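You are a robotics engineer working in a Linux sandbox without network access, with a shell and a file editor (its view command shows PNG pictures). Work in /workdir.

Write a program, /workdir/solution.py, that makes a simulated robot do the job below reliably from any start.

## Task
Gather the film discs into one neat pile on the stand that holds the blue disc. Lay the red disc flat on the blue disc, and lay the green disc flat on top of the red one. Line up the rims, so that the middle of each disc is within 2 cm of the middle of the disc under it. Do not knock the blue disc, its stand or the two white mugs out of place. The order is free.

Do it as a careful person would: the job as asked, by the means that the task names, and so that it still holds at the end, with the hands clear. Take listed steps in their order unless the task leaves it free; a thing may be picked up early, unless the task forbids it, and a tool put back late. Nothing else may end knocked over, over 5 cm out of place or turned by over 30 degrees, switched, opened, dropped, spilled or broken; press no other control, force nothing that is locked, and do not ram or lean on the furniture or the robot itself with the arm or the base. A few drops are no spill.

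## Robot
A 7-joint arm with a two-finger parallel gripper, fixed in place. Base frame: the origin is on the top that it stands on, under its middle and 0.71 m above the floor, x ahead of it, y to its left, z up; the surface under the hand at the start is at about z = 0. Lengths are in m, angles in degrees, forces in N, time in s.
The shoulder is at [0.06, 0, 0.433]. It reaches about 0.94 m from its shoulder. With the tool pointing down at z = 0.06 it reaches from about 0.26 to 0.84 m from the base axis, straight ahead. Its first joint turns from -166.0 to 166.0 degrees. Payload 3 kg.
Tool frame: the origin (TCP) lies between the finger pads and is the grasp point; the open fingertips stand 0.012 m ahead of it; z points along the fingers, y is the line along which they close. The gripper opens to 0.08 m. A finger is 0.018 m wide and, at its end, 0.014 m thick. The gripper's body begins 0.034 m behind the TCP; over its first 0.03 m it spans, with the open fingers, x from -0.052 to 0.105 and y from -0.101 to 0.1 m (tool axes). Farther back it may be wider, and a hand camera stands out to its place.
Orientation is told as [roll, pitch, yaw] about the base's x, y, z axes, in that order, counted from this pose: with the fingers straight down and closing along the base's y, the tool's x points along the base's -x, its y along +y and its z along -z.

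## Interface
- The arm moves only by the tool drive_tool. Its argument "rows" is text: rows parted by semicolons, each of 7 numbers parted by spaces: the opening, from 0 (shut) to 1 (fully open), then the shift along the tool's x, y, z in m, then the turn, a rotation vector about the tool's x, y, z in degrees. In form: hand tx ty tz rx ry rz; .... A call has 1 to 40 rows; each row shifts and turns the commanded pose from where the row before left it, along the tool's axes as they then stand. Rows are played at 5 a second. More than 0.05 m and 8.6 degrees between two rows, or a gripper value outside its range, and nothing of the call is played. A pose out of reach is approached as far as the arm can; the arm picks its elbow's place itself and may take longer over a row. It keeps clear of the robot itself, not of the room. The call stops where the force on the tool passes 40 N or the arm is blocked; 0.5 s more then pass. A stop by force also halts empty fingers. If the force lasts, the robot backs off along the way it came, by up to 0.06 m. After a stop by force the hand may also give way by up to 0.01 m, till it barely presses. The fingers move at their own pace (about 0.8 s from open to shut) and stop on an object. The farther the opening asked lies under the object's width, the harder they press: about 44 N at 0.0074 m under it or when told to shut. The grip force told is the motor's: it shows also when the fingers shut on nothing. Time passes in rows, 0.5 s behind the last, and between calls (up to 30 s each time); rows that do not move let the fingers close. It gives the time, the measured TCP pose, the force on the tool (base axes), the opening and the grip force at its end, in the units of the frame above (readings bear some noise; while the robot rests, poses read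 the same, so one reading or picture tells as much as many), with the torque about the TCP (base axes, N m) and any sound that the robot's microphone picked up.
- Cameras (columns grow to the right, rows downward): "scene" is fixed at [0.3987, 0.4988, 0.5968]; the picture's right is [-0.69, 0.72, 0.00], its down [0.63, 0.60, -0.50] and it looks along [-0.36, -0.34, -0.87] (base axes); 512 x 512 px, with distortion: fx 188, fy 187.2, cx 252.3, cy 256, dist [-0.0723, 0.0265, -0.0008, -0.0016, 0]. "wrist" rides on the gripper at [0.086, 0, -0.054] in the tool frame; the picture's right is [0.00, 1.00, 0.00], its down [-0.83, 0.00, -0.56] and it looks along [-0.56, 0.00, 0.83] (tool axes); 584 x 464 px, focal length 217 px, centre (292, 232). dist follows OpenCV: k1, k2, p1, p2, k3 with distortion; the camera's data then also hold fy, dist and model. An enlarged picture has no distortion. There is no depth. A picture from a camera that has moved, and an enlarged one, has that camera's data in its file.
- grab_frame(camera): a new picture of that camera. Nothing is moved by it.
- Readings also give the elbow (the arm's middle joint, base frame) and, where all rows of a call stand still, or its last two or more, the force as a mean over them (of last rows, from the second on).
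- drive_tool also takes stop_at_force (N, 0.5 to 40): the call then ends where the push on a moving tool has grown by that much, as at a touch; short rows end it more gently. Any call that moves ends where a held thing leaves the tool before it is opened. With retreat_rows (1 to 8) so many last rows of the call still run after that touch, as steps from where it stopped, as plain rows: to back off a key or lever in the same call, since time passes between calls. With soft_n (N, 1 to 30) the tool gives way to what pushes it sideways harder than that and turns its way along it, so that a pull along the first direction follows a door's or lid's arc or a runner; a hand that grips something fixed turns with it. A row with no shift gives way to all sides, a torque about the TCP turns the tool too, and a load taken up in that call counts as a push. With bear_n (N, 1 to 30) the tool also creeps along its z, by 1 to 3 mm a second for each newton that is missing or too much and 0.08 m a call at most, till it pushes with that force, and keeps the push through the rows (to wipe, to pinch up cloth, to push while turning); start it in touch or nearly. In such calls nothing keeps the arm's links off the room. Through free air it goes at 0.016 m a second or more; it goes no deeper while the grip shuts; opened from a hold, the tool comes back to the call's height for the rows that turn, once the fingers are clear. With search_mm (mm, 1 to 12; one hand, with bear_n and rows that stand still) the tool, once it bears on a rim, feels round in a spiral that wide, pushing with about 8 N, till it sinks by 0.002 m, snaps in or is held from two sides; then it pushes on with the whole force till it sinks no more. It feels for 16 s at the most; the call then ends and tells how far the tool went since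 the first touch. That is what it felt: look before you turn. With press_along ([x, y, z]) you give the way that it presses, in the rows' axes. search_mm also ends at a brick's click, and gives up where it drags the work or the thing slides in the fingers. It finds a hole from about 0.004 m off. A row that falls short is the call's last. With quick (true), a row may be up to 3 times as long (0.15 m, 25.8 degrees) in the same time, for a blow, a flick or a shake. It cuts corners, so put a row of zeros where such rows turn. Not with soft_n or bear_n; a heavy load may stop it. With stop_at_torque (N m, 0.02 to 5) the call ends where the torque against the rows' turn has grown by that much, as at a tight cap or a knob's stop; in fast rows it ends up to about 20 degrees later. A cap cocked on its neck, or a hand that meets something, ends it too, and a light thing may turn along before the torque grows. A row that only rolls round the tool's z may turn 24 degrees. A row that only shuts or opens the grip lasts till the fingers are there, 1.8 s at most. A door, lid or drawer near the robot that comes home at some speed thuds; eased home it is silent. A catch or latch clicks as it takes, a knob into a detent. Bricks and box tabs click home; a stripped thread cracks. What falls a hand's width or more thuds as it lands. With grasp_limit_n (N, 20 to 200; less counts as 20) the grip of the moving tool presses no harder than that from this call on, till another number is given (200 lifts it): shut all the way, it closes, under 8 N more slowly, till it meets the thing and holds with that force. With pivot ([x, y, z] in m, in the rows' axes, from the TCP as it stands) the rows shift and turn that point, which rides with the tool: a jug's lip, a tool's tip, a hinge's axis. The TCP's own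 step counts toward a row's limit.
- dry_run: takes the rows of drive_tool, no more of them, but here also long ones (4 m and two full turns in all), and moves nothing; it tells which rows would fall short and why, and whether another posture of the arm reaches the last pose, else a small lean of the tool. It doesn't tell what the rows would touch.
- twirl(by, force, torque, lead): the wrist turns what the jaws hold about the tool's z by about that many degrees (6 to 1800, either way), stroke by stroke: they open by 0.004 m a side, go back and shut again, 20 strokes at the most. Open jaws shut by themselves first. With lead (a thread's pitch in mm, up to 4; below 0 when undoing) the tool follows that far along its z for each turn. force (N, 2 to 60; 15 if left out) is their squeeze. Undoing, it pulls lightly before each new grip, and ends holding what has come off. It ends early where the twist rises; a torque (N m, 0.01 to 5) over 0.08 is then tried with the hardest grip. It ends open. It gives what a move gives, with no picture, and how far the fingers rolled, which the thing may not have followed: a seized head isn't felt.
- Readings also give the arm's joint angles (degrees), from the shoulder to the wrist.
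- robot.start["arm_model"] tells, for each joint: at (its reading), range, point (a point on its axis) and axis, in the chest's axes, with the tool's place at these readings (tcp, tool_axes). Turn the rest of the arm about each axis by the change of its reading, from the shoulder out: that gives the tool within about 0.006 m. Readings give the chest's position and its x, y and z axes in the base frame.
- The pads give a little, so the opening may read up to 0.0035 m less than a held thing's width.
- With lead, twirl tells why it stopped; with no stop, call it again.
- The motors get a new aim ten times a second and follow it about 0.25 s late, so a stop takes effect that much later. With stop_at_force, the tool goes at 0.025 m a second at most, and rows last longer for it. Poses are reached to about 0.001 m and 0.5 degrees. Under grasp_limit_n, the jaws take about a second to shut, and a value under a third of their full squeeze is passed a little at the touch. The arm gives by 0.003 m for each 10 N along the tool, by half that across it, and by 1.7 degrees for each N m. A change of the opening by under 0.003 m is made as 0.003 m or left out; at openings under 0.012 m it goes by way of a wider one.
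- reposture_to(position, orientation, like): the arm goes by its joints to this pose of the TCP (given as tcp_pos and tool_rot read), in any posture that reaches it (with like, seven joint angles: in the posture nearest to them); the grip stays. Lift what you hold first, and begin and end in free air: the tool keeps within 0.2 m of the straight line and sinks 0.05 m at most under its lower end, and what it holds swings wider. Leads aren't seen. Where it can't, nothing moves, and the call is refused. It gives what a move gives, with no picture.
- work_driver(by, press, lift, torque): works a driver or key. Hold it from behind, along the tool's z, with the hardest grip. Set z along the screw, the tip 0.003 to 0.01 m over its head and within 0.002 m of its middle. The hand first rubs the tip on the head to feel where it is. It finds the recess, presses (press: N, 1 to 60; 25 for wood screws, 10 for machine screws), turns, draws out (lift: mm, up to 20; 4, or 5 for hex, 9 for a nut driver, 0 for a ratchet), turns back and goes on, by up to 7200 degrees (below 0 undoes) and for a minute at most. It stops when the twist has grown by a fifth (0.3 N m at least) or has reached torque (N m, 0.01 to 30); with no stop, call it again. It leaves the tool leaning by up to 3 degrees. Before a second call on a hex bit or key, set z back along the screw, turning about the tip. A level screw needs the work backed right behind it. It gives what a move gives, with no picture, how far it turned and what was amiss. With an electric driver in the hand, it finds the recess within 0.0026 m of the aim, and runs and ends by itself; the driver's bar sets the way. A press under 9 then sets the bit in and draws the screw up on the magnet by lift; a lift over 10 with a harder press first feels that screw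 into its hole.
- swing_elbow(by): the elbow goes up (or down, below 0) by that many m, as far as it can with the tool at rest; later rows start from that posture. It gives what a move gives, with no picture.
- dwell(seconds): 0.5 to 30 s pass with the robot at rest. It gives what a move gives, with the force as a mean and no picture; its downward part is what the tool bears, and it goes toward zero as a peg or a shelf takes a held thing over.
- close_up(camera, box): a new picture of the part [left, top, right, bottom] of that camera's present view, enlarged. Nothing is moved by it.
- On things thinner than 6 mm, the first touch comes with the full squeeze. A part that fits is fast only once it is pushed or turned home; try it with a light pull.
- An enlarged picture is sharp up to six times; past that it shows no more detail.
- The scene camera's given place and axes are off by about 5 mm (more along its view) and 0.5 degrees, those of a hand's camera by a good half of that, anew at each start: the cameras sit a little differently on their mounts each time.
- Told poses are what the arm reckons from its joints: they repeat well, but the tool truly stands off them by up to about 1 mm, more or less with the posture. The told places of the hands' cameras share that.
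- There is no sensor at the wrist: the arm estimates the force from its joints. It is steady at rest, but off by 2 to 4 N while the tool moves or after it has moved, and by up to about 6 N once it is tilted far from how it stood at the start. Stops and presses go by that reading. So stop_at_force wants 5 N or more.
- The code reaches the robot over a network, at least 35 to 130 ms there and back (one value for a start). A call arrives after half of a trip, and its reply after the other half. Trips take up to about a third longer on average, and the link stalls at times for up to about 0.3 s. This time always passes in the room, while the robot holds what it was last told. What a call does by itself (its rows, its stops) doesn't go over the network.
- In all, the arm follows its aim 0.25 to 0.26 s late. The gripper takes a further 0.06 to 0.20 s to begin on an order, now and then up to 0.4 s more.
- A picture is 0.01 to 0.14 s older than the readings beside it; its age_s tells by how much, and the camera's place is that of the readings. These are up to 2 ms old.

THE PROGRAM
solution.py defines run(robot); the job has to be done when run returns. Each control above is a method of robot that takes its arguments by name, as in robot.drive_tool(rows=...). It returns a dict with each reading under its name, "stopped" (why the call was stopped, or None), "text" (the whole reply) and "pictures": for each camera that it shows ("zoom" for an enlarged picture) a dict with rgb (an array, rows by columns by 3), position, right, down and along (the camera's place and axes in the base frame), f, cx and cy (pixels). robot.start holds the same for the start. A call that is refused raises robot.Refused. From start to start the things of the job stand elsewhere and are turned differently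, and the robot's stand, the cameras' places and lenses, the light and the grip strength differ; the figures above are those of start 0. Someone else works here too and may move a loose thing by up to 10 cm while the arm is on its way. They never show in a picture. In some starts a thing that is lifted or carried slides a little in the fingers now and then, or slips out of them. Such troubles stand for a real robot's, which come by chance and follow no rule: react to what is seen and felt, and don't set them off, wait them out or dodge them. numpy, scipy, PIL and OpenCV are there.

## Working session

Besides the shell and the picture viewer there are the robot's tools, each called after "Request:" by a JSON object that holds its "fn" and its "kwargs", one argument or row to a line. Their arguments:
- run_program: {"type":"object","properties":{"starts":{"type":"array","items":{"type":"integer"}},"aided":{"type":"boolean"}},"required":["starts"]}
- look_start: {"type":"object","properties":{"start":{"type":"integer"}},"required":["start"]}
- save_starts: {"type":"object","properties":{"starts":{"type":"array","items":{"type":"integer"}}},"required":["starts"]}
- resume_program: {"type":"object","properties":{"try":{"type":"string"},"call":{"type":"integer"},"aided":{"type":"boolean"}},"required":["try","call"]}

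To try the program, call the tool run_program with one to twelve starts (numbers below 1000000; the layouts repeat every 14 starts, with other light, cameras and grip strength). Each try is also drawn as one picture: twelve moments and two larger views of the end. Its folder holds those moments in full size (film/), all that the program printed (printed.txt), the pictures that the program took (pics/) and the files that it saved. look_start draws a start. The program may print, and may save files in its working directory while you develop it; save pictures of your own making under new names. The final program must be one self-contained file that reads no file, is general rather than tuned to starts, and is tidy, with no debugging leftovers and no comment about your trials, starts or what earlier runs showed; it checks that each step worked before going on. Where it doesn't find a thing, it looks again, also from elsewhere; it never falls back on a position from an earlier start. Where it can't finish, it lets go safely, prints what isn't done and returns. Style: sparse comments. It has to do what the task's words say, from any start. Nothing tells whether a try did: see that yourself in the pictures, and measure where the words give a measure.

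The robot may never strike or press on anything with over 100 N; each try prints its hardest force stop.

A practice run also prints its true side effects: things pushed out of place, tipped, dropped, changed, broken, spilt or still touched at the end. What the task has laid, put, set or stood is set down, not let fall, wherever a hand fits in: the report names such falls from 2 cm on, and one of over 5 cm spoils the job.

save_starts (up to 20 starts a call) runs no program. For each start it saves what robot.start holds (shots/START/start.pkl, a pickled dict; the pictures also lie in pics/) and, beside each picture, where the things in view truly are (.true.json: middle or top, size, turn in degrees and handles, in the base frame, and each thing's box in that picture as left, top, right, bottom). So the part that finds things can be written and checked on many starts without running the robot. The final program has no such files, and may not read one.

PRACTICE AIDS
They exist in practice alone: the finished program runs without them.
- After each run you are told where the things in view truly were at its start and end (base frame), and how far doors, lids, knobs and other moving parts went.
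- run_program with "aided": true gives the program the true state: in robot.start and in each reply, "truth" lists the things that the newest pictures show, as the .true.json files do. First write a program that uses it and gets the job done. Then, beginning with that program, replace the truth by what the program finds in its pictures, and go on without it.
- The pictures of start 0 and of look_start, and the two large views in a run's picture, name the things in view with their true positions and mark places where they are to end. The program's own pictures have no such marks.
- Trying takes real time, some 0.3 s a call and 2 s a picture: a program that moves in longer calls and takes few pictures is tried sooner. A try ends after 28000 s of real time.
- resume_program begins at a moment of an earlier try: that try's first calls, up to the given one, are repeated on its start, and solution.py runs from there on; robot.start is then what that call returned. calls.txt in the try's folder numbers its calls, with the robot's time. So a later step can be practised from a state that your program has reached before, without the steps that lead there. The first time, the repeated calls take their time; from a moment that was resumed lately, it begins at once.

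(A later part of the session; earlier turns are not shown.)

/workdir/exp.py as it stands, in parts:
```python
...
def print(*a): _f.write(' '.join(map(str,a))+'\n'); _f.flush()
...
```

Request:
{"fn": "run_program", "kwargs": {
  "starts": [0,1,2,3,4,5,6,7,8,9,10,11],
  "aided": true
}}

```text
start 0: the program ran to its end; ended at 69 s after 78 calls; force stops 0; side effects: disc tipped; disc was dropped, not set down; film disc was let fall 17 cm into its place; picture: runs/029_start0/film.png
truly, at the start (base frame, m): film disc middle [0.039, 0.535, 0.096], turned -45.0 degrees; film disc middle [0.438, 0.552, 0.023], turned -45.0 degrees; film disc middle [0.516, 0.262, 0.096], turned -45.0 degrees; mug middle [0.052, 0.547, 0.048], turned 45.0 degrees
truly, at the end (base frame, m): 
[]

start 1: the program ran to its end; ended at 25 s after 32 calls; force stops 0; side effects: disc tipped; disc was dropped, not set down; film disc was let fall 17 cm into its place; picture: runs/029_start1/film.png
truly, at the start (base frame, m): film disc middle [0.038, 0.74, 0.096], turned -45.0 degrees; film disc middle [0.438, 0.552, 0.023], turned -45.0 degrees; film disc middle [0.516, 0.262, 0.096], turned -45.0 degrees; first disc stand middle [0.438, 0.552, 0.017], turned -45.0 degrees; mug middle [0.529, 0.274, 0.048], turned 45.0 degrees; mug middle [0.051, 0.752, 0.048], turned 45.0 degrees
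truly, at the end (base frame, m): film disc middle [0.55, 0.583, 0.004], turned -120.0 degrees; film disc middle [0.439, 0.55, 0.023], turned -46.0 degrees; film disc middle [0.516, 0.262, 0.096], turned -45.0 degrees; first disc stand middle [0.438, 0.552, 0.017], turned -45.0 degrees; mug middle [0.529, 0.274, 0.048], turned 45.0 degrees
[((0.55, 0.583, 0.004), 177)]

start 2: the program ran to its end; ended at 63 s after 78 calls; force stops 0; side effects: disc tipped; disc was dropped, not set down; disc doesn't lie flat; film disc was let fall 17 cm into its place; picture: runs/029_start2/film.png
truly, at the start (base frame, m): film disc middle [0.06, 0.626, 0.096], turned -45.0 degrees; film disc middle [0.438, 0.622, 0.023], turned -45.0 degrees; film disc middle [0.516, 0.332, 0.096], turned -45.0 degrees; mug middle [0.073, 0.638, 0.048], turned 45.0 degrees
truly, at the end (base frame, m): film disc middle [0.437, 0.621, 0.024], turned -67.0 degrees; film disc middle [0.439, 0.622, 0.023], turned -45.0 degrees; film disc middle [0.467, 0.536, 0.017], turned -117.0 degrees; first disc stand middle [0.438, 0.622, 0.017], turned -45.0 degrees; mug middle [0.529, 0.345, 0.048], turned 45.0 degrees; mug middle [0.073, 0.638, 0.048], turned 45.0 degrees
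[((0.467, 0.536, 0.017), 163)]

start 3: the program ran to its end; ended at 66 s after 79 calls; force stops 0; side effects: disc was dropped, not set down; film disc was let fall 14 cm into its place; picture: runs/029_start3/film.png
truly, at the start (base frame, m): film disc middle [0.206, 0.643, 0.096], turned -45.0 degrees; film disc middle [0.438, 0.622, 0.023], turned -45.0 degrees; film disc middle [0.516, 0.332, 0.096], turned -45.0 degrees; mug middle [0.529, 0.345, 0.048], turned 45.0 degrees; first disc stand middle [0.438, 0.622, 0.017], turned -45.0 degrees; mug middle [0.218, 0.655, 0.048], turned 45.0 degrees
truly, at the end (base frame, m): film disc middle [0.437, 0.621, 0.024], turned -44.0 degrees; film disc middle [0.44, 0.622, 0.023], turned -44.0 degrees; film disc middle [0.488, 0.464, 0.001], turned 5.0 degrees; mug middle [0.529, 0.345, 0.048], turned 45.0 degrees; first disc stand middle [0.438, 0.622, 0.017], turned -45.0 degrees; mug middle [0.218, 0.655, 0.048], turned 45.0 degrees
[((0.488, 0.464, 0.001), 0)]

start 4: the program ran to its end; ended at 66 s after 80 calls; force stops 0; side effects: disc tipped; disc was dropped, not set down; film disc was let fall 17 cm into its place; picture: runs/029_start4/film.png
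truly, at the start (base frame, m): film disc middle [0.175, 0.6, 0.096], turned -45.0 degrees; film disc middle [0.544, 0.587, 0.023], turned -45.0 degrees; film disc middle [0.622, 0.297, 0.096], turned -45.0 degrees; mug middle [0.635, 0.31, 0.048], turned 45.0 degrees
truly, at the end (base frame, m): film disc middle [0.543, 0.586, 0.024], turned -55.0 degrees; film disc middle [0.544, 0.587, 0.023], turned -45.0 degrees; film disc middle [0.546, 0.448, 0.001], turned 35.0 degrees; mug middle [0.635, 0.31, 0.048], turned 45.0 degrees; first disc stand middle [0.544, 0.587, 0.017], turned -45.0 degrees
[((0.546, 0.448, 0.001), 180)]

start 5: the program ran to its end; ended at 70 s after 84 calls; force stops 0; side effects: disc tipped; disc was dropped, not set down; film disc was let fall 17 cm into its place; picture: runs/029_start5/film.png
truly, at the start (base frame, m): film disc middle [0.061, 0.485, 0.096], turned -45.0 degrees; film disc middle [0.474, 0.516, 0.023], turned -45.0 degrees; film disc middle [0.551, 0.226, 0.096], turned -45.0 degrees; mug middle [0.073, 0.498, 0.048], turned 45.0 degrees
truly, at the end (base frame, m): film disc middle [0.474, 0.518, 0.024], turned -63.0 degrees; film disc middle [0.473, 0.518, 0.023], turned -50.0 degrees; film disc middle [0.556, 0.404, 0.001], turned -132.0 degrees; first disc stand middle [0.473, 0.517, 0.017], turned -45.0 degrees; mug middle [0.564, 0.239, 0.048], turned 45.0 degrees; mug middle [0.073, 0.498, 0.048], turned 45.0 degrees
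[((0.556, 0.404, 0.001), 180)]

start 6: the program ran to its end; ended at 63 s after 79 calls; force stops 0; side effects: disc tipped; disc was dropped, not set down; disc doesn't lie flat; film disc was let fall 17 cm into its place; picture: runs/029_start6/film.png
truly, at the start (base frame, m): film disc middle [0.269, 0.579, 0.096], turned -45.0 degrees; film disc middle [0.509, 0.552, 0.023], turned -45.0 degrees; film disc middle [0.587, 0.262, 0.096], turned -45.0 degrees; mug middle [0.282, 0.592, 0.048], turned 45.0 degrees
truly, at the end (base frame, m): film disc middle [0.508, 0.551, 0.024], turned -46.0 degrees; film disc middle [0.509, 0.552, 0.023], turned -45.0 degrees; film disc middle [0.6, 0.561, 0.016], turned -140.0 degrees; first disc stand middle [0.509, 0.552, 0.017], turned -45.0 degrees; mug middle [0.282, 0.592, 0.048], turned 45.0 degrees; mug middle [0.599, 0.275, 0.048], turned 45.0 degrees
[((0.6, 0.561, 0.016), 165)]

start 7: the program ran to its end; ended at 26 s after 31 calls; force stops 0; side effects: disc tipped; disc was dropped, not set down; disc doesn't lie flat; film disc was let fall 17 cm into its place; picture: runs/029_start7/film.png
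truly, at the start (base frame, m): film disc middle [0.224, 0.79, 0.096], turned -45.0 degrees; film disc middle [0.473, 0.658, 0.023], turned -45.0 degrees; film disc middle [0.551, 0.368, 0.096], turned -45.0 degrees
truly, at the end (base frame, m): film disc middle [0.446, 0.705, 0.025], turned -89.0 degrees; film disc middle [0.475, 0.658, 0.023], turned -45.0 degrees; film disc middle [0.551, 0.368, 0.096], turned -45.0 degrees; first disc stand middle [0.473, 0.658, 0.017], turned -45.0 degrees; mug middle [0.236, 0.803, 0.048], turned 45.0 degrees; mug middle [0.564, 0.381, 0.048], turned 45.0 degrees
[((0.446, 0.705, 0.025), 169)]

start 8: the program ran to its end; ended at 61 s after 81 calls; force stops 0; side effects: disc tipped; disc was dropped, not set down; disc doesn't lie flat; film disc was let fall 16 cm into its place; picture: runs/029_start8/film.png
truly, at the start (base frame, m): film disc middle [0.246, 0.603, 0.096], turned -45.0 degrees; film disc middle [0.474, 0.587, 0.023], turned -45.0 degrees; film disc middle [0.551, 0.297, 0.096], turned -45.0 degrees; mug middle [0.564, 0.31, 0.048], turned 45.0 degrees
truly, at the end (base frame, m): film disc middle [0.472, 0.586, 0.024], turned -42.0 degrees; film disc middle [0.554, 0.623, 0.017], turned -109.0 degrees; first disc stand middle [0.473, 0.587, 0.017], turned -45.0 degrees; mug middle [0.258, 0.615, 0.048], turned 45.0 degrees; mug middle [0.564, 0.31, 0.048], turned 45.0 degrees
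[((0.554, 0.623, 0.017), 164)]

start 9: the program ran to its end; ended at 28 s after 32 calls; force stops 0; side effects: disc tipped; disc was dropped, not set down; disc doesn't lie flat; film disc was let fall 16 cm into its place; picture: runs/029_start9/film.png
truly, at the start (base frame, m): film disc middle [0.058, 0.79, 0.096], turned -45.0 degrees; film disc middle [0.474, 0.587, 0.023], turned -45.0 degrees; film disc middle [0.551, 0.297, 0.096], turned -45.0 degrees
truly, at the end (base frame, m): film disc middle [0.559, 0.592, 0.017], turned -124.0 degrees; film disc middle [0.474, 0.586, 0.023], turned -44.0 degrees; first disc stand middle [0.474, 0.587, 0.017], turned -45.0 degrees
[((0.559, 0.592, 0.017), 165)]

start 10: the program ran to its end; ended at 7 s after 16 calls; force stops 0; side effects: none; picture: runs/029_start10/film.png
truly, at the start (base frame, m): film disc middle [0.036, 0.812, 0.096], turned -45.0 degrees; film disc middle [0.474, 0.587, 0.023], turned -45.0 degrees; film disc middle [0.551, 0.297, 0.096], turned -45.0 degrees; mug middle [0.564, 0.31, 0.048], turned 45.0 degrees; first disc stand middle [0.474, 0.587, 0.017], turned -45.0 degrees
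truly, at the end (base frame, m): film disc middle [0.036, 0.812, 0.096], turned -45.0 degrees; film disc middle [0.474, 0.587, 0.023], turned -45.0 degrees; film disc middle [0.551, 0.297, 0.096], turned -45.0 degrees; mug middle [0.049, 0.824, 0.048], turned 45.0 degrees
Not done: the red disc on the blue one and the green disc on the red one (the red disc has fallen where the fingers cannot get under it).
[]

start 11: the program ran to its end; ended at 60 s after 79 calls; force stops 0; side effects: disc tipped; disc was dropped, not set down; film disc was let fall 17 cm into its place; picture: runs/029_start11/film.png
truly, at the start (base frame, m): film disc middle [0.155, 0.65, 0.096], turned -45.0 degrees; film disc middle [0.474, 0.587, 0.023], turned -45.0 degrees; film disc middle [0.552, 0.297, 0.096], turned -45.0 degrees; first disc stand middle [0.474, 0.587, 0.017], turned -45.0 degrees; mug middle [0.168, 0.662, 0.048], turned 45.0 degrees; mug middle [0.564, 0.31, 0.048], turned 45.0 degrees
truly, at the end (base frame, m): 
[]
```

```bash
cd /workdir; cat runs/029_start10/log.txt | cut -c1-200; cat recl.py; python - <<'E'
from PIL import Image
import glob
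fs=sorted(glob.glob('runs/029_start10/pics/*.png'))
print(fs)
fs=[f for f in fs if 'zoom' in f or 'wrist' in f][1:13]
W=Image.new('RGB',(400*4,318*3))
for i,f in enumerate(fs): W.paste(Image.open(f).resize((400,318)),((i%4)*400,(i//4)*318))
W.save('m.png')
E
```

```text
   not seen red wrist
   saw red scene [ 16.1 823.8  82.2] tilt 0.2 (120, 40) mount [0. 0. 0.] ('err', array([-19.9,  11.8, -14.8]), 0)
   saw green wrist [549.2 297.5  97.1] tilt 0.1 (120, 40) mount [-0. -0.  0.] ('err', array([-1.8,  0.5,  0.1]), 0)
   saw blue wrist [473.1 587.1  23.3] tilt 0.1 (120, 9) mount [0. 0. 0.] ('err', array([-0.9,  0.1, -0.7]), 0)
   saw blue wrist [473.7 586.3  24.1] tilt 0.1 (120, 40) mount [-0.6  0.2  0.2] ('err', array([-0.3, -0.7,  0.1]), 0)
   saw red wrist [ 35.4 801.6  91.8] tilt 50.4 (120, 0) mount [-0.6  0.2  0.2] ('err', array([ -0.6, -10.4,  -5.2]), 0)
inspect red height 65.7 tilt 50.4 apart 488.2 6.2
import pickle,cv2,numpy as np
def load(d):
    R=pickle.load(open('runs/%s/rec.pkl'%d,'rb'))
    for r in R: r['pic']['rgb']=cv2.imdecode(r['pic']['rgb'],1)[...,::-1]
    return R
['runs/029_start10/pics/000_scene.png', 'runs/029_start10/pics/000_wrist.png', 'runs/029_start10/pics/001_wrist.png', 'runs/029_start10/pics/002_scene.png', 'runs/029_start10/pics/003_zoom.png', 'runs/029_start10/pics/004_wrist.png', 'runs/029_start10/pics/005_zoom.png', 'runs/029_start10/pics/006_wrist.png', 'runs/029_start10/pics/007_zoom.png', 'runs/029_start10/pics/009_wrist.png', 'runs/029_start10/pics/010_zoom.png', 'runs/029_start10/pics/013_wrist.png', 'runs/029_start10/pics/014_zoom.png', 'runs/029_start10/pics/016_scene.png', 'runs/029_start10/pics/017_wrist.png']
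```

View /workdir/m.png

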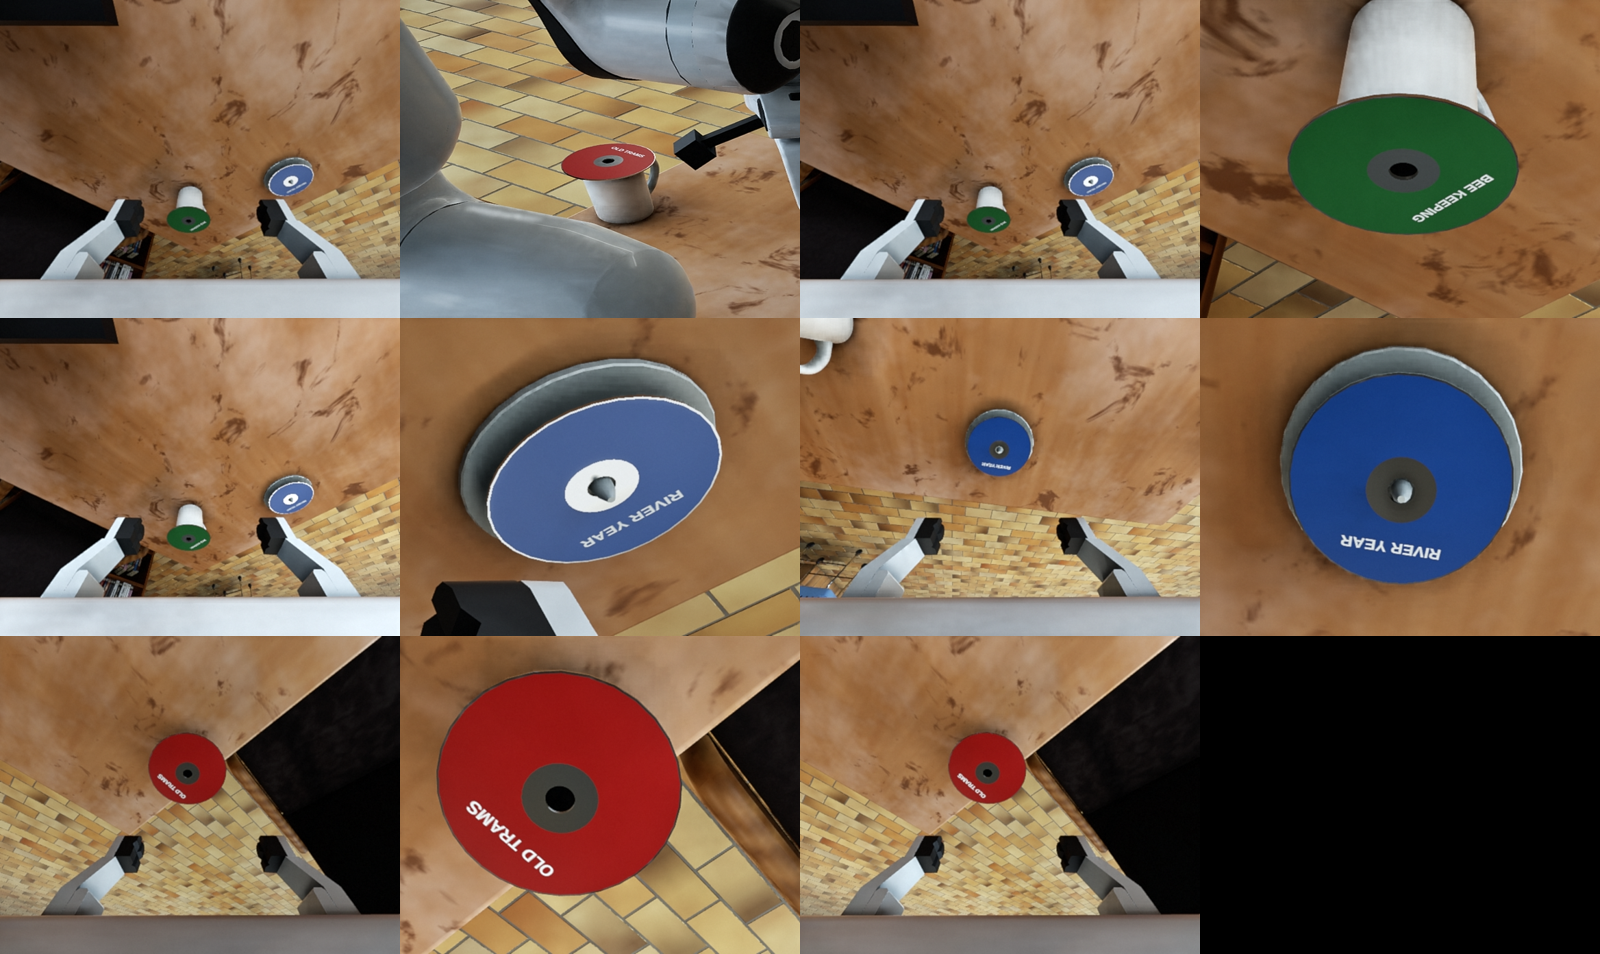

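```bash
cd /workdir; python - <<'E'
from PIL import Image
import glob
W=Image.new('RGB',(450*4,358*3))
for i,s in enumerate([0,1,2,3,4,5,6,7,8,9,11]):
    f=sorted(glob.glob('runs/029_start%d/pics/*_wrist.png'%s))[-1]
    W.paste(Image.open(f).resize((450,358)),((i%4)*450,(i//4)*358))
W.save('m.png')
E
grep -h FAULT runs/029_start*/log.txt | tr '\n' ';'
```

```text
FAULT drop at row 3 of 7;FAULT drop at row 8 of 11;FAULT drop at row 4 of 7;FAULT drop at row 5 of 7;FAULT drop at row 0 of 7;FAULT drop at row 0 of 7;FAULT drop at row 4 of 7;FAULT drop at row 6 of 7;FAULT drop at row 5 of 7;FAULT drop at row 4 of 7;FAULT drop at row 9 of 12;
```

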